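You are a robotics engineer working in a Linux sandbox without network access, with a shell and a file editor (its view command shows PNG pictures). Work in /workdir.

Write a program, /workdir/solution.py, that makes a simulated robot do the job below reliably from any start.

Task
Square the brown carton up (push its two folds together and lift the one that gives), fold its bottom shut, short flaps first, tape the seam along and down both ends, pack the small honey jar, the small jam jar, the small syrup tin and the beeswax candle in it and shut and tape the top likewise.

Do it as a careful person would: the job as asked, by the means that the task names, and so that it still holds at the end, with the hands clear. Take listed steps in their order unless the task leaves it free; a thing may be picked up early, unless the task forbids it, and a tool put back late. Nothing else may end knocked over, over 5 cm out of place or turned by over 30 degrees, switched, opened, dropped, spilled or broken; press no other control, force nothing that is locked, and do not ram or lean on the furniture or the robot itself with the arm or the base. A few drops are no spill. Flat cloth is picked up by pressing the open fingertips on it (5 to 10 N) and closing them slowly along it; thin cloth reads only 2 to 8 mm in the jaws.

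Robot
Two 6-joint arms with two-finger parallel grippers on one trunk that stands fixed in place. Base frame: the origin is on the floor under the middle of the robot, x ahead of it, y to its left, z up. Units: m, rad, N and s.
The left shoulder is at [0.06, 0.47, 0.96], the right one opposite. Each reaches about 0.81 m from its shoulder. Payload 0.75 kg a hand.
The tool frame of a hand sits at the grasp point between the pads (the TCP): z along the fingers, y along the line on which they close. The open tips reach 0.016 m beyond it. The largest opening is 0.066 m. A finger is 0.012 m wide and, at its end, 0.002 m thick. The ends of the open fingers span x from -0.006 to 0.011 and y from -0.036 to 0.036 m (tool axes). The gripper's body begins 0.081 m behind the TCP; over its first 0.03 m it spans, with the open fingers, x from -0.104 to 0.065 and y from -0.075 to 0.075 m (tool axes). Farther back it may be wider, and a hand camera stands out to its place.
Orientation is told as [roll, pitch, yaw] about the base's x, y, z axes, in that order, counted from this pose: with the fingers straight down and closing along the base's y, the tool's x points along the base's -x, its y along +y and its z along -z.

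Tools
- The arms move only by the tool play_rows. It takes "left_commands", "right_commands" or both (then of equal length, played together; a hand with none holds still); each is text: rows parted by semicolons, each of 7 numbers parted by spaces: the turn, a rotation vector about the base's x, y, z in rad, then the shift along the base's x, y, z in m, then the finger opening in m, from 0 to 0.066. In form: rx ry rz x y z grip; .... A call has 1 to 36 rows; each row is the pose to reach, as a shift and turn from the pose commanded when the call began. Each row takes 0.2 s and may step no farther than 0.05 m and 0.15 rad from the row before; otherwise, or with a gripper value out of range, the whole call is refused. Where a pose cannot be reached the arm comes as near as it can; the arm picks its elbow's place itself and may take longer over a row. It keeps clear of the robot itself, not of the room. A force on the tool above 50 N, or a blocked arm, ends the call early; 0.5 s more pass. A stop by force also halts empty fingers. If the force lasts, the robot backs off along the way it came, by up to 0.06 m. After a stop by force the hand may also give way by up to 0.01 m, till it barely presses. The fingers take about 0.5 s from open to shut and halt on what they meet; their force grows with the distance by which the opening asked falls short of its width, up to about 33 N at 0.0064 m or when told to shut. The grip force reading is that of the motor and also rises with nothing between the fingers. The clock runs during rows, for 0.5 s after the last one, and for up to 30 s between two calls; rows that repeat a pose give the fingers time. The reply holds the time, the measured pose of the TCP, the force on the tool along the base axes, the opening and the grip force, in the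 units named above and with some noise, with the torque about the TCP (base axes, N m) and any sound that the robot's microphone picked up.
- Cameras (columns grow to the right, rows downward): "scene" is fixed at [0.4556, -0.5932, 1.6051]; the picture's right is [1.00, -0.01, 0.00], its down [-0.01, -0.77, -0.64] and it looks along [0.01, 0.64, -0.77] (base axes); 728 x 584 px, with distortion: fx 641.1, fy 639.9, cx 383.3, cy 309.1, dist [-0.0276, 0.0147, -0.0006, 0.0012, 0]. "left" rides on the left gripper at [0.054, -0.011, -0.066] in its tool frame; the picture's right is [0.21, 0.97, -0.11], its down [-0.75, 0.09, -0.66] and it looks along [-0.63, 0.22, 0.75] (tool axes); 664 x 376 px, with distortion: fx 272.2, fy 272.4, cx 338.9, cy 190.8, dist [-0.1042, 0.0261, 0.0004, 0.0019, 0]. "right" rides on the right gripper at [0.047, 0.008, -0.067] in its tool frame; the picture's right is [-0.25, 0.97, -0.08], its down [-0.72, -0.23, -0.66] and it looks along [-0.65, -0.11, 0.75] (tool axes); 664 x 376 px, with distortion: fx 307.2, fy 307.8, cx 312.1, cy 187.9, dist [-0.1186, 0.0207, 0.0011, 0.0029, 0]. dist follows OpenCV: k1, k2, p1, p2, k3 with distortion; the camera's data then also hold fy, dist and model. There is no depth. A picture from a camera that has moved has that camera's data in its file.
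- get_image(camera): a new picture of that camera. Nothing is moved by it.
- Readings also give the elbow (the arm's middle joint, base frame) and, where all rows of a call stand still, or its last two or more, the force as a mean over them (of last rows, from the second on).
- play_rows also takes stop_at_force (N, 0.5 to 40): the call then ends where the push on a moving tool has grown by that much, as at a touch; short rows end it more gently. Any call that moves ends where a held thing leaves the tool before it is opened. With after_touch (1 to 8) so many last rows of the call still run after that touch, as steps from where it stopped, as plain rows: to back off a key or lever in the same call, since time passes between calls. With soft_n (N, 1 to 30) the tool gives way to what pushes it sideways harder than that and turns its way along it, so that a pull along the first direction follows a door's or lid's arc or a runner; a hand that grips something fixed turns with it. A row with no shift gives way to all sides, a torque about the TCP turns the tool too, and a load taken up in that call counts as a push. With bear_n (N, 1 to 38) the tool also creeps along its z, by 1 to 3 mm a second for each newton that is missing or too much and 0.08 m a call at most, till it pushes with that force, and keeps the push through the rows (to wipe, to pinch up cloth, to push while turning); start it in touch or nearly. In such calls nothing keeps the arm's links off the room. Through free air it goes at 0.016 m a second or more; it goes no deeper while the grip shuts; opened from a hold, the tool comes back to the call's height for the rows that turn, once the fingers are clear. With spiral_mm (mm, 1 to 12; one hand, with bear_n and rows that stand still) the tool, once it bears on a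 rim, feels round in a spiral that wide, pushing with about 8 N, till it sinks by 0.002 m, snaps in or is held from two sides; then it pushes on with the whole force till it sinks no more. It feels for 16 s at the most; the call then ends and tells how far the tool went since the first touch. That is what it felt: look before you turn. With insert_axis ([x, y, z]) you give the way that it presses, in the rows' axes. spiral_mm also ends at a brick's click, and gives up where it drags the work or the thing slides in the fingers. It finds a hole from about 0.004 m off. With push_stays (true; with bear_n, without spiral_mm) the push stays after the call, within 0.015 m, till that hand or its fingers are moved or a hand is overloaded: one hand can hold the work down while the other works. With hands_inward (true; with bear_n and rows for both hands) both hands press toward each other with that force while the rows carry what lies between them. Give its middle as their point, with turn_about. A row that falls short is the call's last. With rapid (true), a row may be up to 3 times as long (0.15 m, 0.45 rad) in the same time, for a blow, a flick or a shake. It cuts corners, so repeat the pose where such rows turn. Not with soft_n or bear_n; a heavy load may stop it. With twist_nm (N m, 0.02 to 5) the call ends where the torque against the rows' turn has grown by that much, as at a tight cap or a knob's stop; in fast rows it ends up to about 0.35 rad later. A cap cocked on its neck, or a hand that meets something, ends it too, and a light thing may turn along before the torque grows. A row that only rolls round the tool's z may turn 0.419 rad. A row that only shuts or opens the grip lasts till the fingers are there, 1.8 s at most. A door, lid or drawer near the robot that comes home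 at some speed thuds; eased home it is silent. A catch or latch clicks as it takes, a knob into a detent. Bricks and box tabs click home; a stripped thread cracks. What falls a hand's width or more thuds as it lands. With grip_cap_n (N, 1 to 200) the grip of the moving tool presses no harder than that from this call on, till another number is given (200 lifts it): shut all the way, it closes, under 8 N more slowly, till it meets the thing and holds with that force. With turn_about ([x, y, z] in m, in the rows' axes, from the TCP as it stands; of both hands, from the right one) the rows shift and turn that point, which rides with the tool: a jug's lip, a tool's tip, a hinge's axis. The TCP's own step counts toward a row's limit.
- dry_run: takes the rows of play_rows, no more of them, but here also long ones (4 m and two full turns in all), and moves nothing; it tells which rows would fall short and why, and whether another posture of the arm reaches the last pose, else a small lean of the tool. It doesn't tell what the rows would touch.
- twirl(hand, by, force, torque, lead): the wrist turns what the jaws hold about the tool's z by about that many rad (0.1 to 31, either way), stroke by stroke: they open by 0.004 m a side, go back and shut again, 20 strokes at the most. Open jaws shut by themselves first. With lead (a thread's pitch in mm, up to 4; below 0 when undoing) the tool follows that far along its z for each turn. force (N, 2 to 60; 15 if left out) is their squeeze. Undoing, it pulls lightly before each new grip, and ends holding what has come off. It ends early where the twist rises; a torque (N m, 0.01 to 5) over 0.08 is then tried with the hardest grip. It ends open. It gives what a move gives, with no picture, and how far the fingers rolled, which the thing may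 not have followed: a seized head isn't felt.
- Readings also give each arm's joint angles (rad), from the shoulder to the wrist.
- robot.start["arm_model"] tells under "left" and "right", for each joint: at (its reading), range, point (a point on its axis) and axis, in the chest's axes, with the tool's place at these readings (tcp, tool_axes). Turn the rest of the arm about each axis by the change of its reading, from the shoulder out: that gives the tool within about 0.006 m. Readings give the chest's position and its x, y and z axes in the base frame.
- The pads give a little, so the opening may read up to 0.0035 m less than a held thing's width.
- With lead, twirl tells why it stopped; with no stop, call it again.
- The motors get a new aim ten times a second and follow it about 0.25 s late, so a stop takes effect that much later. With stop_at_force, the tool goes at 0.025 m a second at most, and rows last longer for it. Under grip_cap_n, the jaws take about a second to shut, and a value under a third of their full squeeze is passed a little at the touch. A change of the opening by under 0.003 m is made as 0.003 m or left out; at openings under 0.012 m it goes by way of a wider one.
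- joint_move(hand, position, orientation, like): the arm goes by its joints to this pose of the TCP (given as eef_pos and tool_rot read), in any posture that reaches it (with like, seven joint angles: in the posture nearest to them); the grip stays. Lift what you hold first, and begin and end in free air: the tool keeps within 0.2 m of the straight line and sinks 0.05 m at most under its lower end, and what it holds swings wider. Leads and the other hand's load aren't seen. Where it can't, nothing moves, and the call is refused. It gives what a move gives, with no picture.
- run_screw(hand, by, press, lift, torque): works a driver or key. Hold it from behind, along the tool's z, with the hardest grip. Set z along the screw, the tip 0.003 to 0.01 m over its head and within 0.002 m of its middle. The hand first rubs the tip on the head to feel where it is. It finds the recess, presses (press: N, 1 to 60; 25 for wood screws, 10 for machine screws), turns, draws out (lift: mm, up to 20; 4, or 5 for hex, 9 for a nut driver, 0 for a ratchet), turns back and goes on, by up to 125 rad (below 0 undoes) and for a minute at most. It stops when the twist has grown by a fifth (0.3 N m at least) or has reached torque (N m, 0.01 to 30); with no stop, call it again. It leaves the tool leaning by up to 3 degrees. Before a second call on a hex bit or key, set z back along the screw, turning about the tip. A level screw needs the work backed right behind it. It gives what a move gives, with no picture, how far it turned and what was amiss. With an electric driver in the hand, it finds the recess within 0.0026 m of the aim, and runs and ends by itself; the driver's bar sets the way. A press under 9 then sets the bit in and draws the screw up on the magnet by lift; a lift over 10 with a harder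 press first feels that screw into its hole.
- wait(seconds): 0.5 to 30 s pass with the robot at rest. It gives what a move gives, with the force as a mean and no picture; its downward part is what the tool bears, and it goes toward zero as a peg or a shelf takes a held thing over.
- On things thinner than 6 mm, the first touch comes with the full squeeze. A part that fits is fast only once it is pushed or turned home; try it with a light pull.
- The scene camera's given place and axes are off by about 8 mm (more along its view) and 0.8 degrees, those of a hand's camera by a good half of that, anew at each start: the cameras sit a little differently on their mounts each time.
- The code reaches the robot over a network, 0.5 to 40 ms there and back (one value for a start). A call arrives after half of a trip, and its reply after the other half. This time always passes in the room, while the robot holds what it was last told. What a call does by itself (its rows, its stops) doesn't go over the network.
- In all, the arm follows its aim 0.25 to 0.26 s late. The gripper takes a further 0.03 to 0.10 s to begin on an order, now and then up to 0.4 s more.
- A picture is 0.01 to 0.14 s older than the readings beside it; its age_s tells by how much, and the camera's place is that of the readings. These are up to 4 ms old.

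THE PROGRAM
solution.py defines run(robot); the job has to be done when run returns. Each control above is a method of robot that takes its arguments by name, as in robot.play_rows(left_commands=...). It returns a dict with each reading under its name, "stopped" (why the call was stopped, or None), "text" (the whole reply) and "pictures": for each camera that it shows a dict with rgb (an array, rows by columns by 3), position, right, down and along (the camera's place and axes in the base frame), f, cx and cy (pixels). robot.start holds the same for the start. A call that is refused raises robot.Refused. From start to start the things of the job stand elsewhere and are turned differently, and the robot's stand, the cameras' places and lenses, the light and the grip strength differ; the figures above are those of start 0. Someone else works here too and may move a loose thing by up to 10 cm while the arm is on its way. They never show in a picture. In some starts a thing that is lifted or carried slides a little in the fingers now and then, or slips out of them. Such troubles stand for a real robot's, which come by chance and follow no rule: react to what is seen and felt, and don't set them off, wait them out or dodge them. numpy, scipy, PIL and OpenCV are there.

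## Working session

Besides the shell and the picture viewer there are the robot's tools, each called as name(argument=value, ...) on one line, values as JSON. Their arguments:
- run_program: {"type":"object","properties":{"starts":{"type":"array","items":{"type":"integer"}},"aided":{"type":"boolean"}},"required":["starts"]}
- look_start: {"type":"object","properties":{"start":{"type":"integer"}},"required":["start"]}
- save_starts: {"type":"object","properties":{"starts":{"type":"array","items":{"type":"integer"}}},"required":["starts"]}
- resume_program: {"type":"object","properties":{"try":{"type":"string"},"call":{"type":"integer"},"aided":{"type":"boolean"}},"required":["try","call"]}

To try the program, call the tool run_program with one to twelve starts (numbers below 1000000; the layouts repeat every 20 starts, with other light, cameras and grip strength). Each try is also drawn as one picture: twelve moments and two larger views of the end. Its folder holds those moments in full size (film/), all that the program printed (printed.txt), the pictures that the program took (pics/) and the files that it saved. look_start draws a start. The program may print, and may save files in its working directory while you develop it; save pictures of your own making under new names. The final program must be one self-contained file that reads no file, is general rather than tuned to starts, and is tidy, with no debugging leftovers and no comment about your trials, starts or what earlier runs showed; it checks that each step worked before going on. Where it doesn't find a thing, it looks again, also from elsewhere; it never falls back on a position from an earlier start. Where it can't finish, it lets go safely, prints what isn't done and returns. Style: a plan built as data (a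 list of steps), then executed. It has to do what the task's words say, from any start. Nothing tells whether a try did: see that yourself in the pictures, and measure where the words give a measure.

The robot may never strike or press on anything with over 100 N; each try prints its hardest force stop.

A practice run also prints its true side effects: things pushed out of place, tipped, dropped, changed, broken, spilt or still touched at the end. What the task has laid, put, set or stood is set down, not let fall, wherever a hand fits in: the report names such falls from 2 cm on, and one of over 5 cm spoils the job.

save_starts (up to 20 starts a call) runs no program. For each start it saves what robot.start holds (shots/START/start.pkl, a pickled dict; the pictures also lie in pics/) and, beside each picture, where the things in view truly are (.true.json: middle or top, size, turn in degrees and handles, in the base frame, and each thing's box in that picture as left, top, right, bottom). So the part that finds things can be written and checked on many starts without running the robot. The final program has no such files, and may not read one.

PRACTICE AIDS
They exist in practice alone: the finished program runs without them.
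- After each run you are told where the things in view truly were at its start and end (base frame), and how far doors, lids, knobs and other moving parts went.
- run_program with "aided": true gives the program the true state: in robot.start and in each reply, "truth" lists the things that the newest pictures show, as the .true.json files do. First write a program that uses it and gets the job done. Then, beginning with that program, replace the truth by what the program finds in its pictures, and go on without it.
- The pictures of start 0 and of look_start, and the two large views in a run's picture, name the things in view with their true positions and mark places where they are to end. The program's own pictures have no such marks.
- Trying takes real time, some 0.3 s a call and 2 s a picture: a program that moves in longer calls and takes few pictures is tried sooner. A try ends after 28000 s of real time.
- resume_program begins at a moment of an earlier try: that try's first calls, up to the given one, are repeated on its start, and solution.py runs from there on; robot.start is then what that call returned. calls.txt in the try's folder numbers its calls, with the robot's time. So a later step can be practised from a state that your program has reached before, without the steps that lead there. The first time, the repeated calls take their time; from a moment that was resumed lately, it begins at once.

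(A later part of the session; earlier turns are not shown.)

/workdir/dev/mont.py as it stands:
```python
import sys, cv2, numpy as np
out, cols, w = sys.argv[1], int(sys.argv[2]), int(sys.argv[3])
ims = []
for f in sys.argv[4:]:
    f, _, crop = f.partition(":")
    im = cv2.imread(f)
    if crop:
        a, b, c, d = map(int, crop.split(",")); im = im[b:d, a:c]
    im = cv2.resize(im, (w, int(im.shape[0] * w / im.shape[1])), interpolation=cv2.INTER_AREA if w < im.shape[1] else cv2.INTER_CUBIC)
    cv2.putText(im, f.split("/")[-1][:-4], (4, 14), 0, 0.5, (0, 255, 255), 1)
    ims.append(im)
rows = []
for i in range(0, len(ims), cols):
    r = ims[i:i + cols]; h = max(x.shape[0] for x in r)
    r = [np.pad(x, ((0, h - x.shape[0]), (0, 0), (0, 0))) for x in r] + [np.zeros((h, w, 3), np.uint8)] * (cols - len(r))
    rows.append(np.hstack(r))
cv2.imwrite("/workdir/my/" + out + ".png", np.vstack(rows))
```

View /workdir/my/a.png

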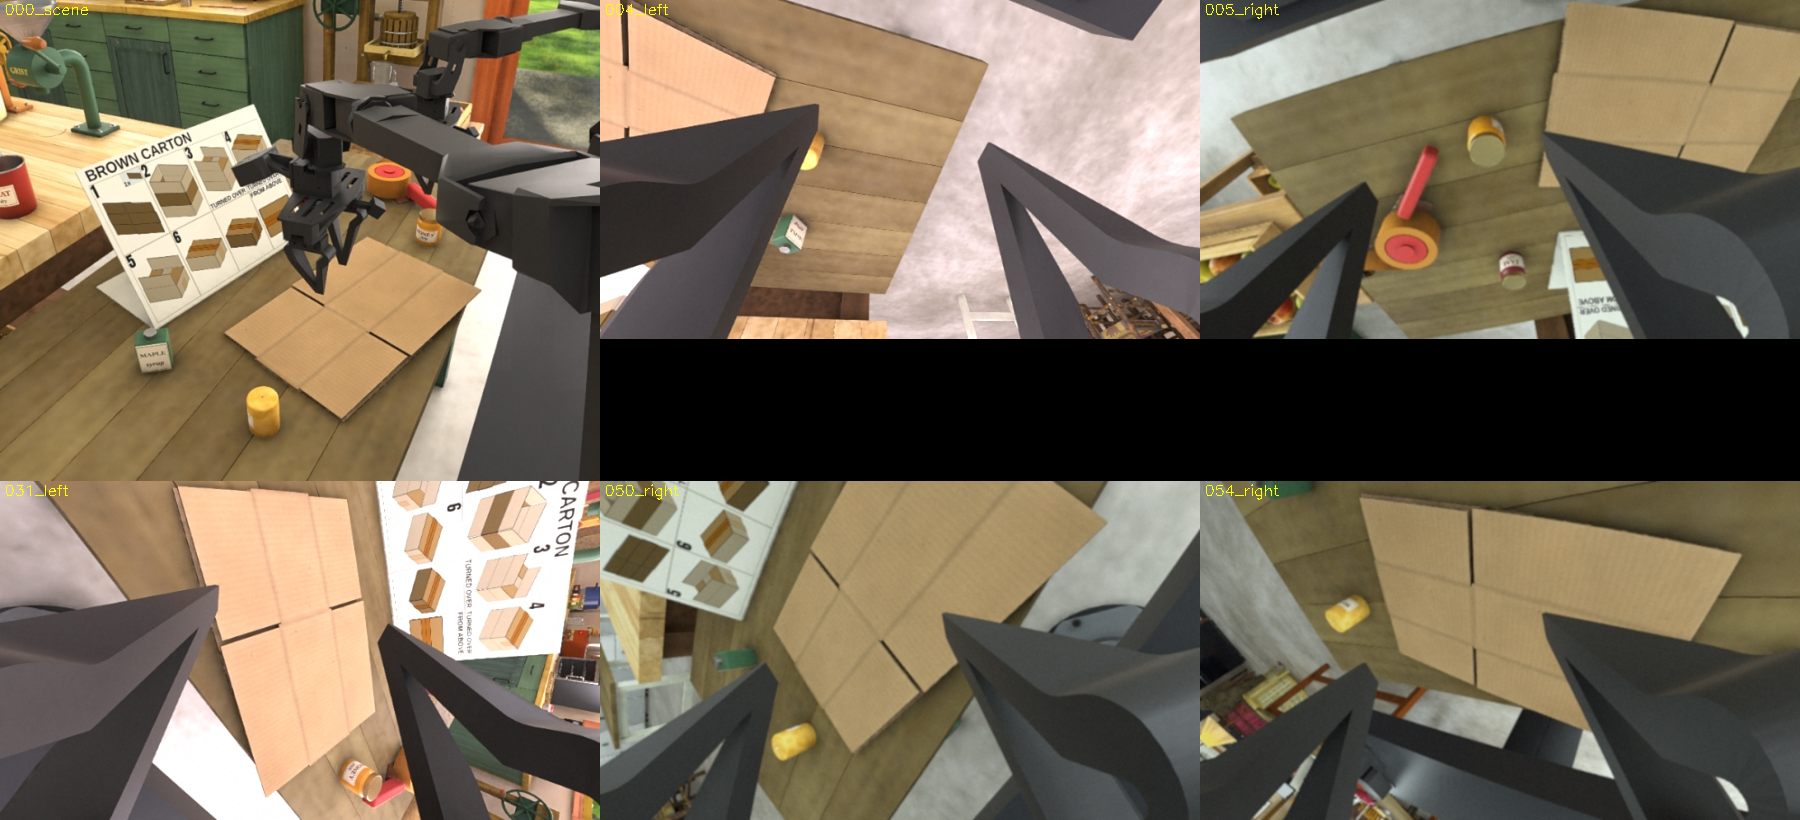

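```bash
cd /workdir/dev; cat w.py; cat dj.py; cat mkd mkx; ./mkd survey; cat p3_things.py
```

```text
"""offline: loads all parts + harness; looks(run_dir) rebuilds the views"""
import glob as _g, os as _o, sys
for _f in sorted(_g.glob("/workdir/dev/p[0-9]_*.py")) + ["/workdir/dev/dj.py"]: exec(compile(open(_f).read(), _f, "exec"))
sys.path.insert(0, "/workdir/dev"); from plot import grid
def rdir(run, n=""): return sorted(_g.glob(f"/workdir/runs/{run:03d}_*{n}"))[0]
class State: pass
def state(blob):
    j = object.__new__(globals().get("Job", Worker)); j.__dict__.update(loads(blob)); return j
def looks(d, j=None, tags=None):
    """views of a run, tied to the cameras of state j (default: last mark)"""
    j = j or state(list(records(d + "/marks.pkl"))[-1]["state"]); cams = {c.name: c for c in j.cameras.values()}; out = []
    files = [f for f in sorted(_g.glob(d + "/pics/*.png"), key=lambda f: int(_o.path.basename(f).split("_")[0]))]; R = list(records(d + "/looks.pkl")); files = files[-len(R):]
    for r, f in zip(R, files):
        if r["cam"] not in cams or (tags and r["tag"] not in tags): continue
        assert r["cam"] in f
        then = state(r["state"]); c = cams[r["cam"]]
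        if c.arm: a = getattr(then, c.name); keep = c.arm.reading, c.arm.q; c.arm.reading, c.arm.q = a.reading, a.q
        v = View(c, dict(r["pic"], rgb=cv2.imread(f)[..., ::-1].copy())); v.then, v.T, v.tag, v.n, v.fresh = then, r["T"], r["tag"], r["n"], r["fresh"]; out.append(v)
        if c.arm: c.arm.reading, c.arm.q = keep
    return j, out
def draw(v, P=(), col=(0, 255, 0), im=None, s=1, px=False):
    if im is None: im = cv2.resize(v.rgb[..., ::-1], None, fx=s, fy=s, interpolation=cv2.INTER_CUBIC if s > 1 else cv2.INTER_AREA)
    if len(P):
        for u in (P if px else v.project(np.reshape(P, (-1, 3)))):
            if v.holds(u): cv2.circle(im, tuple((((u + .5) * s - .5) * 16).astype(int)), 16, col, -1, cv2.LINE_AA, 4)
    return im
def patch(v, im, c, r=0.05, size=100):
    k = r * v.focus[0] / (v.pose.inv() @ c)[2]; u = v.project(c); h = size / 2
    return cv2.warpAffine(im, np.array([[k / h, 0, u[0] - k], [0, k / h, u[1] - k]]), (size, size), flags=cv2.WARP_INVERSE_MAP | cv2.INTER_LINEAR)


# ======== dev harness
import pickle, io, glob, os, time, traceback
np.set_printoptions(suppress=True, linewidth=200, precision=3)
def tdict(r): return {t["name"].replace("brown carton ", ""): t for t in (r.get("truth") or [])}
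def flat_frame(T):
    a = np.array(T["back wall"]["pivot"]); b = np.array(T["left wall"]["centre"])
    ey = unit((b - a) * [1, 1, 0]); ex = np.cross(ey, Z); o = a + ey * 0.29; o[2] = a[2] - 0.0095
    return Pose(o, np.column_stack([ex, ey, Z]))
def ints(v): return "(" + ",".join("%d" % round(x) for x in v) + ")"
class Pk(pickle.Pickler):
    def persistent_id(s, o):
        if isinstance(o, type) and globals().get(o.__name__) is o and o.__module__ == Pose.__module__: return o.__name__
        if isinstance(o, Spy): return "robot"
class Unpk(pickle.Unpickler):
    def persistent_load(s, n): return None if n == "robot" else globals()[n]
def dumps(o):
    f = io.BytesIO(); Pk(f).dump(o); return f.getvalue()
def loads(b): return Unpk(io.BytesIO(b)).load()
def records(path):
    with open(path, "rb") as f:
        while True:
            try: yield pickle.load(f)
            except EOFError: return
class Spy:
    """wraps the robot: keeps the truth, logs the pictures"""
    def __init__(s, robot): s.r = robot; s.start = robot.start; s.Refused = robot.Refused; s.T = tdict(robot.start); s.first = dict(s.T); s.n = 0; s.fresh = {}
    def __getattr__(s, name):
        def call(**k):
            r = getattr(s.r, name)(**k); s.n += 1; s.fresh = tdict(r); s.T.update(s.fresh); s.first = {**s.T, **s.first}; s.last = r
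            if name != "get_image":
                odd = [l for l in r["text"].split("\n") if not l.startswith(("clock", "left_", "right_", "chest", "left joints", "right joints", "stops so"))]
                if odd: note("TEXT", s.n, " | ".join(odd)[:200])
            return r
        return call
def note_score(thing, score): thing.score = score
def note(*a):
    with open("notes.txt", "a") as f: print(*a, file=f)
def true_carton(T, M, like):
    """carton model from the truth, with the conventions of the model like"""
    k = {n: M @ np.array(T[n + " wall"]["centre"]) for n in ("left", "right", "back")}; c = (k["left"] + k["right"]) / 2; F = like.frame
    ey = unit(k["left"] - k["right"]); sy = np.sign(ey @ F.R[:, 1]); u = unit(k["back"] - c); su = np.sign(u @ F.R[:, 0])
    C = Carton(np.r_[c[:2], like.place[2], rad(heading(ey * sy) - 90)]); C.on_flaps, C.lying = like.on_flaps, like.lying; C.shear[0] = math.asin(u @ ey * su * sy)
    end = "bottom" if like.on_flaps else "top"; names = [("back", "front")[int(su < 0)], ("left", "right")[int(sy < 0)], ("back", "front")[int(su > 0)], ("left", "right")[int(sy > 0)]]
    C.flaps = np.radians([T.get(f"{n} {end} flap", dict(now=0))["now"] for n in names]); C.dz = c[2] - C.frame.p[2]
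    return C
def cdiff(C, D): return "%s yaw%.0f sh%.0f/%.0f fl%s/%s" % (ints((C.place - D.place)[:3] @ table_frame(D.place).R * 1000), deg(wrap(C.place[3] - D.place[3])), deg(C.shear[0]), deg(D.shear[0]), ints(np.degrees(C.flaps)), ints(np.degrees(D.flaps)))
def harness(Base):
    class DevJob(Base):
        def __init__(s, robot):
            super().__init__(Spy(robot)); s.M = Pose(); s.tag = "start"; s.done = []
            if robot.start["clock"] > 0.5:
                key = np.r_[robot.start["left_eef_pos"], robot.start["right_eef_pos"]]; best = (9, None)
                for f in sorted(glob.glob("/workdir/runs/*/marks.pkl"))[::-1][:80]:
                    for st in records(f):
                        d = norm(st["key"] - key) + 0.00002 * abs(st["clock"] - robot.start["clock"])
                        if d < best[0]: best = (d, st, f)
                spy = s.robot; s.__dict__.update(loads(best[1]["state"])); s.inspected = None; s.robot = spy; spy.T = {**best[1]["T"], **spy.T}; s.take(dict(robot.start, stopped=None))
                print("resumed", best[2].split("/")[-2], best[1]["tag"], "%.4f" % best[0]); assert best[0] < 0.02
        def take(s, r):
            goals = [(a.goal, a.q_sent) for a in s.arms]; f = open("trace.txt", "a")
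            try: super().take(r)
            finally:
                for a, (g, q) in zip(s.arms, goals): print(a.name[0].upper(), s.robot.n, ints(g.p * 1000), ints((a.pose.p - g.p) * 1000), "q" + ints(q * 100), ints((a.q - q) * 100), "F" + ints(a.force), "w%.4f/%.0f" % (a.width, r[a.name + "_gripper_force"]), file=f)
        def state(s): return dumps({k: v for k, v in s.__dict__.items() if k not in ("robot", "reply", "views")})
        def mark(s, tag):
            note("MARK", tag, "call", s.robot.n, "t=%.1f" % s.reply["clock"]); s.tag = tag
            pickle.dump(dict(tag=tag, n=s.robot.n, clock=s.reply["clock"], key=np.r_[s.reply["left_eef_pos"], s.reply["right_eef_pos"]], state=s.state(), T=s.robot.T, reply={k: v for k, v in s.reply.items() if k != "pictures"}), open("marks.pkl", "ab"))
        def look(s, *eyes):
            views = []
            for eye in eyes:
                for v in super().look(eye):
                    views.append(v); p = s.robot.last["pictures"][v.camera.name]
                    pickle.dump(dict(n=s.robot.n, tag=s.tag, cam=v.camera.name, pic={k: x for k, x in p.items() if k != "rgb"}, T=dict(s.robot.T), fresh=list(s.robot.fresh), state=s.state()), open("looks.pkl", "ab"))
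            return views
        def true(s, name): return next((t for k, t in s.robot.T.items() if name in k), None)
        def err(s, th):
            t = s.true(th.name)
            if th.place is None: return th.name[:2] + " MISS%.2f" % getattr(th, "score", 0)
            if not t: return th.name[:2] + "?"
            e = th.frame.inv() @ (s.M @ np.array(t["centre"])) * 1000; e[2] = (deg(th.place[3]) - t["yaw"] + 90) % 180 - 90
            return "%s%.2f/%d%s" % (th.name[:2], th.score, getattr(th, "support", 0), ints(e if len(th.yaws) > 1 else e[:2]))
        def survey(s):
            super().survey()
            if "back wall" in s.robot.T:
                s.M = s.flat.frame @ flat_frame(s.robot.T).inv(); pickle.dump(s.robot.first, open("truth.pkl", "wb"))
                note(ints((s.M @ s.flat.frame.p - s.flat.frame.p) * 1000), ints(s.table.half[:2] * 200), "scene" in s.cameras, *[s.err(t) for t in (s.gun, *s.items)])
        def track(s, views):
            g = s.carton; r = super().track(views)
            try: note("track", "moved%.0f" % (apart(g.frame, s.carton.frame) * 1000), cdiff(s.carton, true_carton(s.robot.T, s.M, s.carton)) if s.robot.T else cdiff(s.carton, g))
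            except KeyError: pass
            return r
        def peek(s, tag=None):
            tag = tag or "%s:%d" % [(f.name, f.lineno) for f in traceback.extract_stack()][-3]
            s.say(tag, F=s.carton.frame)
            if s.robot.T: note("   ", cdiff(s.carton, true_carton(s.robot.T, s.M, s.carton)).split(" fl")[0])
        def gunsay(s, tag, top):
            R = s.right; held = s.held[R][1]; G = R.pose @ held; g = s.robot.fresh.get("red tape gun"); t = ""
            if g and "handles" in g:
                dc = G.inv() @ (s.M @ np.array(g["centre"])) - Z * 0.029; dh = G.inv() @ (s.M @ np.array(g["handles"][0])) - vec(-.094, -.0168, 0.029); w = np.cross(X, dc - dh) / 0.094
                D = true_carton(s.robot.T, s.M, s.carton).frame @ Pose(Z * (HALF_HEIGHT + CARD / 2))
                t = "true%s slip%s%s carton%s" % (ints(D.inv() @ (G @ Pose(dc + Z * 0.029, rotv(w)) @ (s.gun.roller - Z * 0.029)) * 1000), ints(dc * 1000), ints(np.degrees(w[1:])), ints(top.inv() @ D.p * 1000))
            note(tag, ints(top.inv() @ (G @ s.gun.roller) * 1000), "F" + ints(R.force @ top.R), t, "g%.0f" % s.give)
        def pick(s, th, choose):
            r = super().pick(th, choose); note("picked", th.name, r[0].name, "w%.3f" % r[0].width, "score %.2f" % th.score, s.reply[r[0].name + "_gripper_force"]); return r
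        def find_again(s, th, views, radius):
            ok = super().find_again(th, views, radius); note("again", len(views), ok, s.err(th) if s.robot.T else "%s %.2f" % (th.name, th.score)); return ok
        def angles(s):
            return " ".join("%s=%.0f" % ("".join(w[0] if w != "back" else "k" for w in n.split()[:2]), t["now"]) for n, t in sorted(s.robot.T.items()) if "now" in t and abs(t["now"]) > 1.6 and n not in ("back wall", "right wall"))
        def say(s, tag="", arms=None, F=Pose()):
            note(tag, *["%s%s e%s F%s" % (a.name[0].upper(), ints(F.inv() @ a.pose.p * 1000), ints((a.pose.p - a.goal.p) @ F.R * 1000), ints(a.force @ F.R)) for a in (s.arms if arms is None else arms)], s.angles())
    return DevJob
TAGS = "survey square_up stand_up fold_first fold_long tape turn_over flare pack:a:0 pack:b:1 pack:c:2 pack:d:3 fold_first:top fold_long:top tape:top clear".split()
def dev_run(robot, last="clear"):
    j = harness(Job)(robot)
    for name, step in zip(TAGS, make_plan(j)):
        if name not in j.done:
            if not carry_out(j, step): print("NOT DONE", name); break
            j.done.append(name); j.mark(name)
        if name == last: print("reached", last); break
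    return j
FOUND = []
def note_patch(share): FOUND[:] = [share]
def note_found(f): FOUND.append(f)
def note_mask(s): globals()["SIGHTS"] = s
def rep(it):
    F=FOUND[1:]; out="patch %.2f n%d"%(FOUND[0], len(SIGHTS) if F else 0)
    if not F: return out
    b=max(F,key=lambda f:f[0])
    for k,p in enumerate(it.landings):
        f=max((f for f in F if f[3] is p),key=lambda f:f[0],default=None)
        if f: out+=" | %s%d g%.0f f%.2f %s y%.0f"%("*"*(f is b),k,f[0],f[1],ints(f[2][:2]*1000),deg(f[2][3]))
    r=[f for f in F if f[3] is b[3] and abs(wrap(f[2][3]-b[2][3]))>2.5]
    if r and b[3] is not UPRIGHT: out+=" rev g%.0f"%max(f[0] for f in r)
    return out
#!/bin/bash
# mkd [last step] : dev solution with the harness
cd /workdir/dev; (cat p[0-9]_*.py dj.py; echo "def run(robot): dev_run(robot, \"${1:-clear}\")") > ../solution.py; python3 -m py_compile ../solution.py; date
#!/bin/bash
# mkx file.py : dev solution = parts + harness + experiment file
cd /workdir/dev; cat p[0-9]_*.py dj.py "$@" > ../solution.py; python3 -m py_compile ../solution.py; date
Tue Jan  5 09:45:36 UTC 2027


# ---------------------------------------------------------------- loose things

def colour_classes(tones):
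    redness, yellowness, light = np.moveaxis(tones, -1, 0)
    return {"red": redness - 0.5 * yellowness > 0.5,
            "yellow": (redness + yellowness + 0.6 * light.clip(0) > 0.95) & (yellowness > redness) & (redness > 0),
            "green": (redness < -0.13) & (yellowness > 0.05),
            "white": greyness(tones) & (light > 0.15)}


def ring(radius, height, x=0.0, y=0.0, count=12):
    angles = np.arange(count) * 2 * np.pi / count
    return np.column_stack([x + radius * np.cos(angles), y + radius * np.sin(angles), np.full(count, height)])


def stroke(start, end, count=8):
    return np.linspace(start, end, count)


class Solid:
    """A box; with a radius, grown by that much round its upright edges."""

    def __init__(self, pose, half, radius=0.0):
        self.pose, self.half, self.radius = pose, np.array(half, float), radius

    def distance(self, points):
        x, y, z = np.moveaxis(np.abs((points - self.pose.p) @ self.pose.R) - self.half, -1, 0)
        return self.corner(self.corner(x, y) - self.radius, z)

    def hides(self, points, eye):
        """Whether the lines from the eye to the points pass through its box."""
        start, ways = self.pose.inv() @ eye, (points - eye) @ self.pose.R + 1e-9
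        ends = np.stack([(self.half - start) / ways, (-self.half - start) / ways])
        enter, leave = ends.min(axis=0).max(axis=-1), ends.max(axis=0).min(axis=-1)
        return (0 < enter) & (enter < leave) & (leave < 1 - 0.003 / np.linalg.norm(ways, axis=-1))

    @staticmethod
    def corner(a, b):
        return np.where((a > 0) & (b > 0), np.hypot(a, b), np.maximum(a, b))


def in_sight(points, eye, solids):
    return ~np.any([solid.hides(points, eye) for solid in solids], axis=0)


class Part:
    """An upright part of a thing: a box of size (length, width), or a cylinder of size (diameter,)."""

    def __init__(self, size, low, high, x=0.0, y=0.0, shows=True):
        self.size, self.low, self.high, self.middle, self.shows = size, low, high, vec(x, y, 0), shows
        if len(size) == 1:
            self.corners = ring(size[0] * 0.503, 0, x, y, 28)
        else:
            ends = self.middle + vec(*size, 0) / 2 * [(1, 1, 0), (-1, 1, 0), (-1, -1, 0), (1, -1, 0), (1, 1, 0)]
            self.corners = np.vstack([stroke(a, b, round(norm(b - a) / 0.006) + 1)[1:] for a, b in zip(ends, ends[1:])])

    def solid(self, frame):
        pose, height = frame @ Pose(self.middle + Z * (self.low + self.high) / 2), self.high - self.low
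        if len(self.size) == 1:
            return Solid(pose, (0, 0, height / 2), self.size[0] / 2)
        return Solid(pose, vec(*self.size, height) / 2)
< truncated lines 236-293 >
...es = [(colour, 0.4, ring(0.018, 0.03)), (colour, top_weight, ring(0.014, 0.062)), (colour, -0.3, ring(0.045, 0.03))]
        super().__init__(name, probes, parts, yaws, parts[rim])
        size, self.height = parts[0].size, parts[-1].high
        self.is_round, self.least_score = len(size) == 1, 0.48 if top_weight < 0 else 0.66
        self.balls = vec(*((side * (size[0] - size[-1]) * 0.6, 0, z, size[-1] / 2)
                           for side in (-1, 1) for z in (size[-1] / 2, self.height - size[-1] / 2)))
        if not self.is_round:
            self.landings = [UPRIGHT] + [Pose((-parts[0].high / 2, 0, side / 2), spin(Y, 90) @ spin(Z, turn)) for side, turn in zip(size, (0, 90))]
            self.patch = Thing(name, [(colour, 1.0, ring(0.014, 0.03)), (colour, -1.0, ring(0.06, 0.03)),
                                      ("white", 0.8, ring(0.014, 0.03)), ("white", -0.8, ring(0.06, 0.03))])

    def grips(self):
        """Ways to hold it: the fingertips' pose in its frame, its width there, and a cost."""
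        tips, tilts = (TIP + Z * -0.007, (42, 54, 66, 90, 110, 130)) if self.is_lying else (TIP, (5, 15, 22, 30, 42, 54, 66))
        grips = [(Pose(Z * (self.rim.high - 0.01), aim(turn, tilt, roll)) @ tips, self.parts[0].size[0 if turn % 180 else -1],
                  abs(tilt - 15) / 100 + roll / 1000 + 0.1 * (turn % 180 and not self.is_round))
                 for turn in range(0, 360, 15 if self.is_round else 90) for tilt in tilts for roll in (0, 180)]
        return [grip for grip in grips if suits_table(self.posture @ grip[0])]


class Gun(Thing):
    """The tape gun; x runs from the handle to the nose, z is up as it lies."""

    weight, vantages = 4.4, [Pose((tilt / 700, 0, -0.08), spin(Y, tilt)) for tilt in (28, 21, 14, 0)]
    is_round = False
    handle, roller, plate = vec(-0.05, -0.0168, 0.029), vec(0.1415, -0.0505, 0.029), vec(0.1, -0.03, 0)
    balls = vec(*((x, -0.0168, 0.029, 0.018) for x in np.linspace(-0.14, -0.04, 5)), *np.c_[ring(0.027, 0.029, 0.037, 0.0095, 6), [0.03] * 6],
                (0.105, -0.03, 0.029, 0.029), (0.1415, -0.0505, 0.015, 0.014), (0.1415, -0.0505, 0.042, 0.014))

    def __init__(self):
        super().__init__(
            "tape gun",
            [("red", 0.35, ring(0.026, 0.055, 0.037, 0.0095)), ("yellow", 0.3, ring(0.045, 0.055, 0.037, 0.0095)),
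             ("red", 0.35, stroke((-0.145, -0.0168, 0.03), (-0.04, -0.0168, 0.03)))],
            [Part((0.12, 0.022), 0.013, 0.045, -0.0935, -0.0168), Part((0.106,), 0.005, 0.053, 0.037, 0.0095),
             Part((0.073,), 0.053, 0.054, 0.037, 0.0095), Part((0.075, 0.07), 0, 0.056, 0.116, -0.03, shows=False)],
            range(0, 360, 5))

    def grips(self):
        """Jaws that stand askew turn it as they shut, which is the less welcome once it has been used."""
        return [(Pose(self.handle, aim(turn, 0, 180)) @ TIP, 0.022, abs(turn) / (5 if self.home else 20)) for turn in (0, 6, -6, 11, -11)]

    def rolling(self, y, z, lean):
        """Its frame, nose down, when the roller's axis is at (y, z) and the handle leads along y by the lean."""
        return Pose((0, y, z), spin(-X, lean) @ np.column_stack([-Z, -Y, -X])) @ Pose(-self.roller)

    def sagged(self, degrees):
        return Pose(self.handle, spin(Y, degrees)) @ Pose(-self.handle)


def make_things():
    honey = Item("honey jar", "yellow", -0.3, [Part((0.052,), 0.001, 0.054), Part((0.049,), 0.060, 0.068)], rim=1)
    jam = Item("jam jar", "red", -0.3, [Part((0.052,), 0.001, 0.048), Part((0.049,), 0.054, 0.062)], rim=1)
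    tin = Item("syrup tin", "green", 0.2, [Part((0.052, 0.036), 0.001, 0.062), Part((0.02,), 0.066, 0.071)], range(0, 180, 10))
    candle = Item("candle", "yellow", 0.2, [Part((0.0448,), 0.001, 0.055)])
    leaflet = Leaflet("leaflet", [("white", 1.0, stroke((0.015, -0.2, 0.01), (0.015, 0.2, 0.01), 40)),
                                  ("white", -1.0, stroke((-0.012, -0.2, 0.0), (-0.012, 0.2, 0.0), 40)),
                                  ("white", -0.3, stroke((0.01, -0.225, 0.01), (0.01, 0.225, 0.01), 2))], yaws=range(-60, 61, 3))
    return (honey, jam, tin, candle), Gun(), leaflet


class Votes:
    """Maps of the table that tell, for a height over it, what the views agree on there."""

    CELL = 0.003

    def __init__(self, views, level, screens=(), low=(0.14, -0.78), high=(0.92, 0.78)):
        self.views, self.screens, self.maps = views, list(screens), {}
        self.grid = lattice(*(np.arange(a, b, self.CELL) for a, b in zip(low, high)), [level])[:, :, 0]
        self.open = [in_sight(self.grid + Z * 0.045, view.pose.p, screens) for view in views]

    def layer(self, height):
        """The share of each colour, and under "edge" the way that edges run, as a complex number of twice their angle."""
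        if height not in self.maps:
            sums, seen = {}, 0
            for view, is_open in zip(self.views, self.open):
                pixels = view.project((self.grid + Z * height).astype(np.float32))
                (ux, vx), (uy, vy) = (np.moveaxis(np.gradient(pixels, axis=axis), -1, 0) for axis in (0, 1))
                weight = np.sqrt(np.abs(ux * vy - uy * vx)).clip(0, 2) / 2 * view.shows(pixels) * is_open
                colours = contrasts(view.colours(pixels))
                slope = np.gradient(colours, axis=0) + 1j * np.gradient(colours, axis=1)
                found = dict(colour_classes(view.tones(pixels)),
                             edge=np.sum(slope ** 2, axis=2) / (np.sum(np.abs(slope) ** 2, axis=2) + 0.01))
                sums = {name: sums.get(name, 0) + weight * value for name, value in found.items()}
                seen = seen + weight
            self.maps[height] = {name: np.pad(value / np.maximum(seen, 0.5 + len(self.views) / 10), 80) for name, value in sums.items()}
        return self.maps[height]

    def clear_of(self, solids, margin):
        return np.all([solid.distance(self.grid + Z * 0.03) > margin for solid in solids], axis=0)

    def gather(self, name, points, factors):
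        votes, (rows, columns) = self.layer(points[0, 2])[name], self.grid.shape[:2]
        shifts = np.round(points[:, :2] / self.CELL).astype(int) + 80
        return sum(votes[i:i + rows, j:j + columns] * factor for (i, j), factor in zip(shifts, factors)).real / len(points)

    def scores(self, thing):
        """For each cell, how well the thing fits there, and at which yaw."""
        if thing not in self.maps:
            best, yaws = np.full(self.grid.shape[:2], -1.0), np.zeros(self.grid.shape[:2])
            for yaw in thing.yaws:
                turn = spin(Z, yaw).T
                score = sum(self.gather(colour, points @ turn, itertools.repeat(weight)) for colour, weight, points in thing.probes)
                if thing.rim:
                    points, _, out = np.hsplit(thing.rim.outline(Z)[:len(thing.rim.corners)], 3)
                    score = score + self.gather("edge", points @ turn, (out @ turn @ (1, -1j, 0)) ** 2)
                yaws[score > best] = rad(yaw)
                best = np.maximum(best, score)
            self.maps[thing] = best, yaws
        return self.maps[thing]

    def search(self, thing, allowed=True):
        scores, yaws = self.scores(thing)
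        scores = np.where(allowed, scores, -1)
        cell = np.unravel_index(scores.argmax(), scores.shape)
        return scores[cell], np.r_[self.grid[cell], yaws[cell]]

    def views_of(self, place):
        """The views that show the place largest."""
        views = [view for view in self.views if view.holds(view.project(place[:3] + Z * 0.03))]
        return sorted(views, key=lambda view: norm(view.pose.p - place[:3]) / view.focus[0])[:8]


def contrasts(colours):
    """Colours on a scale on which a change of hue counts for more than one of brightness."""
    roots = np.sqrt(colours)
    return roots - 0.6 * roots.mean(axis=-1, keepdims=True)


def strongest_edges(view, points, along, out, reach):
    """For each edge point: the sharpest change of colour across it within reach, the step across, and the change."""
    pixels, normals = across(view, points, along, out)
    span = reach * view.focus[0] / np.linalg.norm(points - view.pose.p, axis=1) + 2
    offsets = np.arange(-math.ceil(span.max()) - 1, math.ceil(span.max()) + 1.1, 0.5)
    colours = contrasts(view.colours(pixels[:, None] + offsets[:, None] * normals[:, None]))
    change = np.linalg.norm(colours[:, 4:] - colours[:, :-4], axis=2)
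    offsets = offsets[2:-2]
    best = (change * np.exp(-0.5 * (offsets / span[:, None]) ** 2) * (np.abs(offsets) <= span[:, None])).argmax(axis=1)
    found = pixels + offsets[best, None] * normals
    return found, normals, span, change[np.arange(len(best)), best] * view.shows(pixels) * view.shows(found)


def thing_edges(view, thing, frame, reach):
    rows = np.vstack([part.outline(frame.inv() @ view.pose.p) for part in thing.parts if part.shows])
    points, along, out = np.hsplit(rows, 3)
    found, normals, span, change = strongest_edges(view, frame @ points, along @ frame.R.T, out @ frame.R.T, reach)
    good = change > 0.5
    return points[good], found[good], (normals / (1 + span / 2)[:, None])[good]


def refine(thing, views, place, reaches):
    """Fits the place to the thing's edges."""
    def misses():
        frame = table_frame(place) @ thing.posture
        return np.concatenate([np.sum((view.project(frame @ points, pose) - found) * weights, axis=1)
                               for view, pose, (points, found, weights) in zip(views, poses, edges)])

    poses, expected = [view.pose for view in views], place.copy()
    for reach in reaches:
        edges = [thing_edges(view, thing, table_frame(place) @ thing.posture, reach) for view in views]
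        adjust([(place, expected, vec(0.02, 0.02, 0.0005, 0.5 if len(thing.yaws) > 1 or thing.is_lying else 1e-4))], misses)


def shadow(thing, frame, eye):
    """The cells round the origin on which the thing at this frame throws its shadow from the eye."""
    cells = np.zeros((81, 81), np.float32)
    for part in thing.parts:
        rays = frame @ np.vstack([part.corners + Z * part.low, part.corners + Z * part.high]) - eye
        corners = (eye - rays * eye[2] / rays[:, 2:])[:, 1::-1] / FINE_CELL + 40.5
        cv2.fillConvexPoly(cells, cv2.convexHull(corners.astype(np.int32)), 1)
    return cells


def search_postures(item, votes, allowed):
    """Tries the item's postures at all yaws round the best patch of its colours, against what looks colder than the table.

    Returns the share of its shape that does so at best, and that place and posture.
    """
    share, spot = votes.search(item.patch, allowed); note_patch(share)
    middle, sights, best = spot[:3] + Z * 0.025, [], (0, 0, spot, UPRIGHT)
    cells = lattice(*[np.arange(-55, 56) * FINE_CELL] * 2, [0])[:, :, 0]
    for view in votes.views_of(spot):
        pixels, eye = view.project(middle + cells), view.pose.p
        seen = view.holds(pixels) & view.shows(pixels) & in_sight(2 * (middle + cells) - eye, eye, votes.screens)
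        if share > 0.25 and seen[55, 55]:
            tones = view.tones(pixels)
            warmth = tones @ (1, 0.25, 0)
            is_cold = (warmth < 0.55 * np.percentile(warmth[seen], 65)) | greyness(tones)
            sights.append((eye - middle, np.float32([seen & is_cold, seen]))); note_mask(sights)
    for posture, yaw in itertools.product(item.postures, range(0, 360, 10)) if sights else ():
        frame = Pose(Z * -0.025, spin(Z, yaw)) @ posture
        filled, area = np.sum([[cv2.matchTemplate(mask, shadow(item, frame, eye), cv2.TM_CCORR) for mask in masks] for eye, masks in sights], axis=0)
        cell = np.unravel_index(np.argmax(filled - area / 2), area.shape)
        found = filled[cell] - area[cell] / 2, filled[cell] / max(area[cell], 400), np.r_[spot[:3] + cells[40:, 40:][cell], rad(yaw)], posture; note_found(found)
        best = max(best, found, key=lambda result: result[0])
    return best[1:]


def locate(thing, votes, allowed=True):
    """Finds the thing in the votes' views; tells whether it is there."""
    score, place, posture = search_postures(thing, votes, allowed) if thing.postures else (*votes.search(thing, allowed), UPRIGHT); note_score(thing, score)
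    if score >= thing.least_score:
        thing.place, thing.posture = place, posture
        if thing.parts:
            refine(thing, votes.views_of(place), place, (0.004, 0.002, 0.001))
    return score >= thing.least_score


def bare_table(votes, flat):
    """Where the views agree on bare table top, in the tone that it has round the flat carton, or on card."""
    rim = flat @ (ring(1, 0, count=60) * (0.2, 0.28, 0) - Y * 0.085)
    samples = np.vstack([view.tones(pixels[view.holds(pixels)]) for view in votes.views for pixels in [view.project(rim)]])
    wood = np.median(samples[~greyness(samples)], axis=0)
    bare, seen = 0, 0
    for view in votes.views:
        pixels = view.project(votes.grid)
        tones = view.tones(pixels)
        other = np.any(list(colour_classes(tones).values()), axis=0) | greyness(tones)
        strength = tones[..., :2] @ wood[:2] / (wood[:2] @ wood[:2])
        alike = ((np.linalg.norm(tones[..., :2] - strength[..., None] * wood[:2], axis=-1) < 0.05)
                 & (strength > 0.55) & (strength < 1.35) & (np.abs(tones[..., 2] - wood[2]) < 0.55))
        alike |= cardness(tones) > 0.5
        bare = bare + (view.shows(pixels) & alike)
        seen = seen + (view.shows(pixels) & (alike | ~other))
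    return (bare >= 3) & (bare > 0.6 * seen)


def best_run(values):
    """First and last index of the stretch with the greatest sum."""
    sums = np.r_[0, np.cumsum(values)]
    end = np.argmax(sums - np.minimum.accumulate(sums))
    return np.argmin(sums[:end + 1]), end - 1


def find_table(votes, flat):
    """The table as the rectangle that holds most bare top and least else, and the spots on it that are surely table."""
    bare = bare_table(votes, flat)
    gains, points = np.where(bare[::2, ::2], 1.0, -0.7).ravel(), votes.grid[::2, ::2].reshape(-1, 3) - flat.p
    best = (0, None)
    for yaw in range(-44, 45):
        cells = np.round((points @ spin(Z, yaw))[:, :2] / 0.01).astype(int) + 150
        limits = np.array([(140, 160), (130, 160)])
        for axis in (1, 0, 1, 0):
            band = (cells[:, 1 - axis] >= limits[1 - axis, 0]) & (cells[:, 1 - axis] <= limits[1 - axis, 1])
            profile = np.bincount(cells[band, axis], gains[band])
            limits[axis] = best_run(profile - 1e-6)
        gain = profile[limits[0, 0]:limits[0, 1] + 1].sum()
        if gain > best[0]:
            middle = flat.p + spin(Z, yaw) @ vec(*(limits.mean(axis=1) - 150) * 0.01, -0.4)
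            best = (gain, Solid(Pose(middle, spin(Z, yaw)), (*(np.ptp(limits, axis=1) + 1) * 0.005, 0.4)))
    sure = (cv2.blur(bare.astype(float), (31, 31)) > 0.7) & (best[1].distance(votes.grid - Z * 0.1) < -0.055)
    return best[1], votes.grid[::5, ::5][sure[::5, ::5]]
```

```bash
cd /workdir/dev; cat ../runs/145_start978/printed.txt; ls ../runs/145_start978/pics/*.png | tail -75 | xargs -n1 basename | tr '\n' ' '; cat ../runs/145_start973/pics/031_left.json | head -50 | tr -d '\n '
```

```text
Could not tape the top: the move was stopped in row 10 (right hand): the held thing left the tool; the commanded pose is now the measured one
Could not take the hands clear: the tape gun is not to be seen
Could not tape the top: the tape gun is not to be seen
Could not tape the top: the tape gun is not to be seen
Could not tape the top: the tape gun is not to be seen
Could not tape the top: the tape gun is not to be seen
Not done: tape the top; take the hands clear
404_left.png 405_scene.png 415_left.png 417_right.png 418_scene.png 440_left.png 442_right.png 443_scene.png 449_left.png 451_right.png 452_scene.png 455_right.png 456_scene.png 465_left.png 466_scene.png 475_scene.png 477_right.png 479_right.png 481_right.png 483_right.png 485_right.png 487_right.png 489_right.png 495_left.png 497_right.png 498_scene.png 501_right.png 502_scene.png 503_scene.png 505_right.png 507_right.png 509_right.png 511_right.png 513_right.png 515_right.png 517_right.png 523_left.png 525_right.png 526_scene.png 529_right.png 530_scene.png 531_scene.png 533_right.png 535_right.png 537_right.png 539_right.png 541_right.png 543_right.png 545_right.png 551_left.png 553_right.png 554_scene.png 557_right.png 558_scene.png 559_scene.png 561_right.png 563_right.png 565_right.png 567_right.png 569_right.png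 571_right.png 573_right.png 579_left.png 581_right.png 582_scene.png 585_right.png 586_scene.png 587_scene.png 589_right.png 591_right.png 593_right.png 595_right.png 597_right.png 599_right.png 601_right.png {"position":[0.2186,0.1079,1.0276],"right":[0.644,-0.3905,0.6578],"down":[-0.6088,-0.7823,0.1316],"along":[0.4632,-0.4851,-0.7416],"f":269.5,"cx":338.9,"cy":187.2,"fy":269.4,"dist":[-0.0576,0.0221,-0.0002,-0.0013,0],"model":"radial","age_s":0.029}
```

run_program(starts=[973], aided=true)

```text
start 973: the program ran to its end; ended at 382 s after 304 calls; force stops 0; side effects: none; picture: runs/146_start973/film.png
truly, at the start (base frame, m): brown carton middle [0.444, 0.042, 0.735], turned -107.0 degrees; small honey jar middle [0.374, -0.336, 0.767], turned 171.0 degrees; brown carton inside top [0.402, 0.055, 0.821], turned -107.0 degrees; small jam jar middle [0.673, -0.358, 0.764], turned -95.0 degrees; small syrup tin middle [0.667, 0.221, 0.768], turned -142.0 degrees; beeswax candle middle [0.449, 0.247, 0.763], turned 96.0 degrees; brown carton back bottom flap middle [0.305, -0.094, 0.745], turned to 0.0 degrees (shut 90.0, open 0.0); brown carton back wall middle [0.395, -0.121, 0.745], turned to 178.0 degrees (shut 90.0, open 0.0); brown carton left bottom flap middle [0.368, 0.101, 0.742], turned to 0.0 degrees (shut 90.0, open 0.0); brown carton left wall middle [0.455, 0.075, 0.742], turned to 2.0 degrees (shut 90.0, open 0.0); brown carton front bottom flap middle [0.355, 0.069, 0.735], turned to 0.0 degrees (shut 90.0, open 0.0); brown carton back top flap middle [0.485, -0.148, 0.745], turned to 0.0 degrees (shut 90.0, open 0.0); brown carton left top flap middle [0.541, 0.049, 0.742], turned to 0.0 degrees (shut 90.0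, open 0.0); brown carton front top flap middle [0.534, 0.014, 0.735], turned to 0.0 degrees (shut 90.0, open 0.0)
truly, at the end (base frame, m): brown carton middle [0.444, 0.042, 0.735], turned -107.0 degrees; small honey jar middle [0.374, -0.336, 0.767], turned 171.0 degrees; small jam jar middle [0.673, -0.358, 0.764], turned -95.0 degrees; small syrup tin middle [0.667, 0.221, 0.768], turned -142.0 degrees; beeswax candle middle [0.449, 0.247, 0.763], turned 96.0 degrees; red tape gun middle [0.496, -0.505, 0.762], turned -41.0 degrees; brown carton right wall middle [0.385, -0.155, 0.738], turned to 2.0 degrees (shut 90.0, open 0.0); brown carton right bottom flap middle [0.299, -0.128, 0.738], turned to -0.0 degrees (shut 90.0, open 0.0); brown carton right top flap middle [0.471, -0.181, 0.738], turned to -0.0 degrees (shut 90.0, open 0.0)
truly, parts that move: brown carton back bottom flap turns from 90 (shut) to 0 (open) degrees: 0 at the start, 0 to 0 on the way, 0 at the end; brown carton back wall turns from 90 (shut) to 0 (open) degrees: 178 at the start, 178 to 178 on the way, 178 at the end; brown carton left bottom flap turns from 90 (shut) to 0 (open) degrees: 0 at the start, 0 to 0 on the way, 0 at the end; brown carton left wall turns from 90 (shut) to 0 (open) degrees: 2 at the start, 2 to 2 on the way, 2 at the end; brown carton front bottom flap turns from 90 (shut) to 0 (open) degrees: 0 at the start, 0 to 0 on the way, 0 at the end; brown carton back top flap turns from 90 (shut) to 0 (open) degrees: 0 at the start, 0 to 0 on the way, 0 at the end; brown carton left top flap turns from 90 (shut) to 0 (open) degrees: 0 at the start, 0 to 0 on the way, 0 at the end; brown carton front top flap turns from 90 (shut) to 0 (open) degrees: 0 at the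 start, 0 to 0 on the way, 0 at the end
Could not find the carton, the things and the tape gun: the flat carton is not to be seen
Could not find the carton, the things and the tape gun: the flat carton is not to be seen
Could not find the carton, the things and the tape gun: the flat carton is not to be seen
Could not find the carton, the things and the tape gun: the flat carton is not to be seen
Could not find the carton, the things and the tape gun: not all things are to be seen
NOT DONE survey
```

```bash
cd /workdir/dev; D=../runs/145_start978; python3 mont.py a 3 600 $D/pics/456_scene.png $D/pics/466_scene.png $D/pics/475_scene.png $D/pics/477_right.png $D/pics/479_right.png $D/pics/481_right.png; sed -n 460,478p $D/calls.txt | cut -c1-200; sed -n 60,120p p3_things.py
```

```text
460 935.2 s get_image
461 938.6 s play_rows
462 938.6 s get_image
463 938.7 s get_image
464 942.6 s play_rows
465 946.5 s play_rows
466 946.6 s get_image
467 946.6 s get_image
468 946.8 s get_image
469 952.6 s play_rows
470 952.6 s get_image
471 954.1 s play_rows
472 954.2 s get_image
473 956.4 s play_rows
474 956.4 s get_image
475 958.4 s play_rows
476 958.5 s get_image
477 960.9 s play_rows
478 960.9 s get_image
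        pose, height = frame @ Pose(self.middle + Z * (self.low + self.high) / 2), self.high - self.low
        if len(self.size) == 1:
            return Solid(pose, (0, 0, height / 2), self.size[0] / 2)
        return Solid(pose, vec(*self.size, height) / 2)

    def outline(self, eye):
        """Points on the edges that show from the eye, each with the ways along the edge and out from it."""
        along = np.roll(self.corners, -1, axis=0) - self.corners
        middles = self.corners + along / 2
        along /= np.linalg.norm(along, axis=1, keepdims=True)
        out = np.cross(along, Z)
        facing = np.sum((eye - middles) * out, axis=1) > 0
        rows = [np.hstack([middles + Z * self.high, along, out])[facing | (eye[2] > self.high)],
                np.hstack([middles + Z * self.low, along, out])[facing | (eye[2] < self.low)]]
        for i in np.flatnonzero(facing != np.roll(facing, 1)):
            rows += [np.r_[self.corners[i] + Z * z, Z, out[i]] for z in np.arange(self.low + 0.004, self.high - 0.002, 0.006)]
        return np.vstack(rows)


UPRIGHT = Pose()
FINE_CELL = 0.002


class Thing:
    """Something that stands on the table. Probes (colour, weight, points) find it; its parts' edges place it exactly."""

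    least_score, is_astray = 0.6, False
    # How it rests, the ways in which it can come to rest after a fall, and those of them that have to be reckoned with.
    posture, landings, postures = UPRIGHT, (), ()

    def __init__(self, name, probes, parts=(), yaws=range(1), rim=None):
        self.name, self.probes, self.parts, self.yaws, self.rim = name, probes, parts, yaws, rim
        self.place = self.home = None

    @property
    def frame(self):
        return table_frame(self.place) @ self.posture

    @property
    def is_lying(self):
        return bool(self.posture.R[2, 2] < 0.5)

    def solids(self):
        return [] if self.place is None else [part.solid(self.frame) for part in self.parts]


class Leaflet(Thing):
    """The leaning board; its place is the middle of its lower edge."""

    def solids(self):
        if self.place is None:
            return []
        return [Solid(self.frame @ Pose(R=spin(Y, 36)) @ Pose((0.05, 0, 0.165)), (0.05, 0.22, 0.165))]


class Item(Thing):
    """Something to pack. Its first part is its body; the rim is that of the part which shows most from above."""

    weight, vantages = 1.3, [Pose(R=spin(Y, steeper)) @ Pose(Z * -0.08) for steeper in (0, 20, 30, 10)]

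    def __init__(self, name, colour, top_weight, parts, yaws=range(1), rim=0):
```

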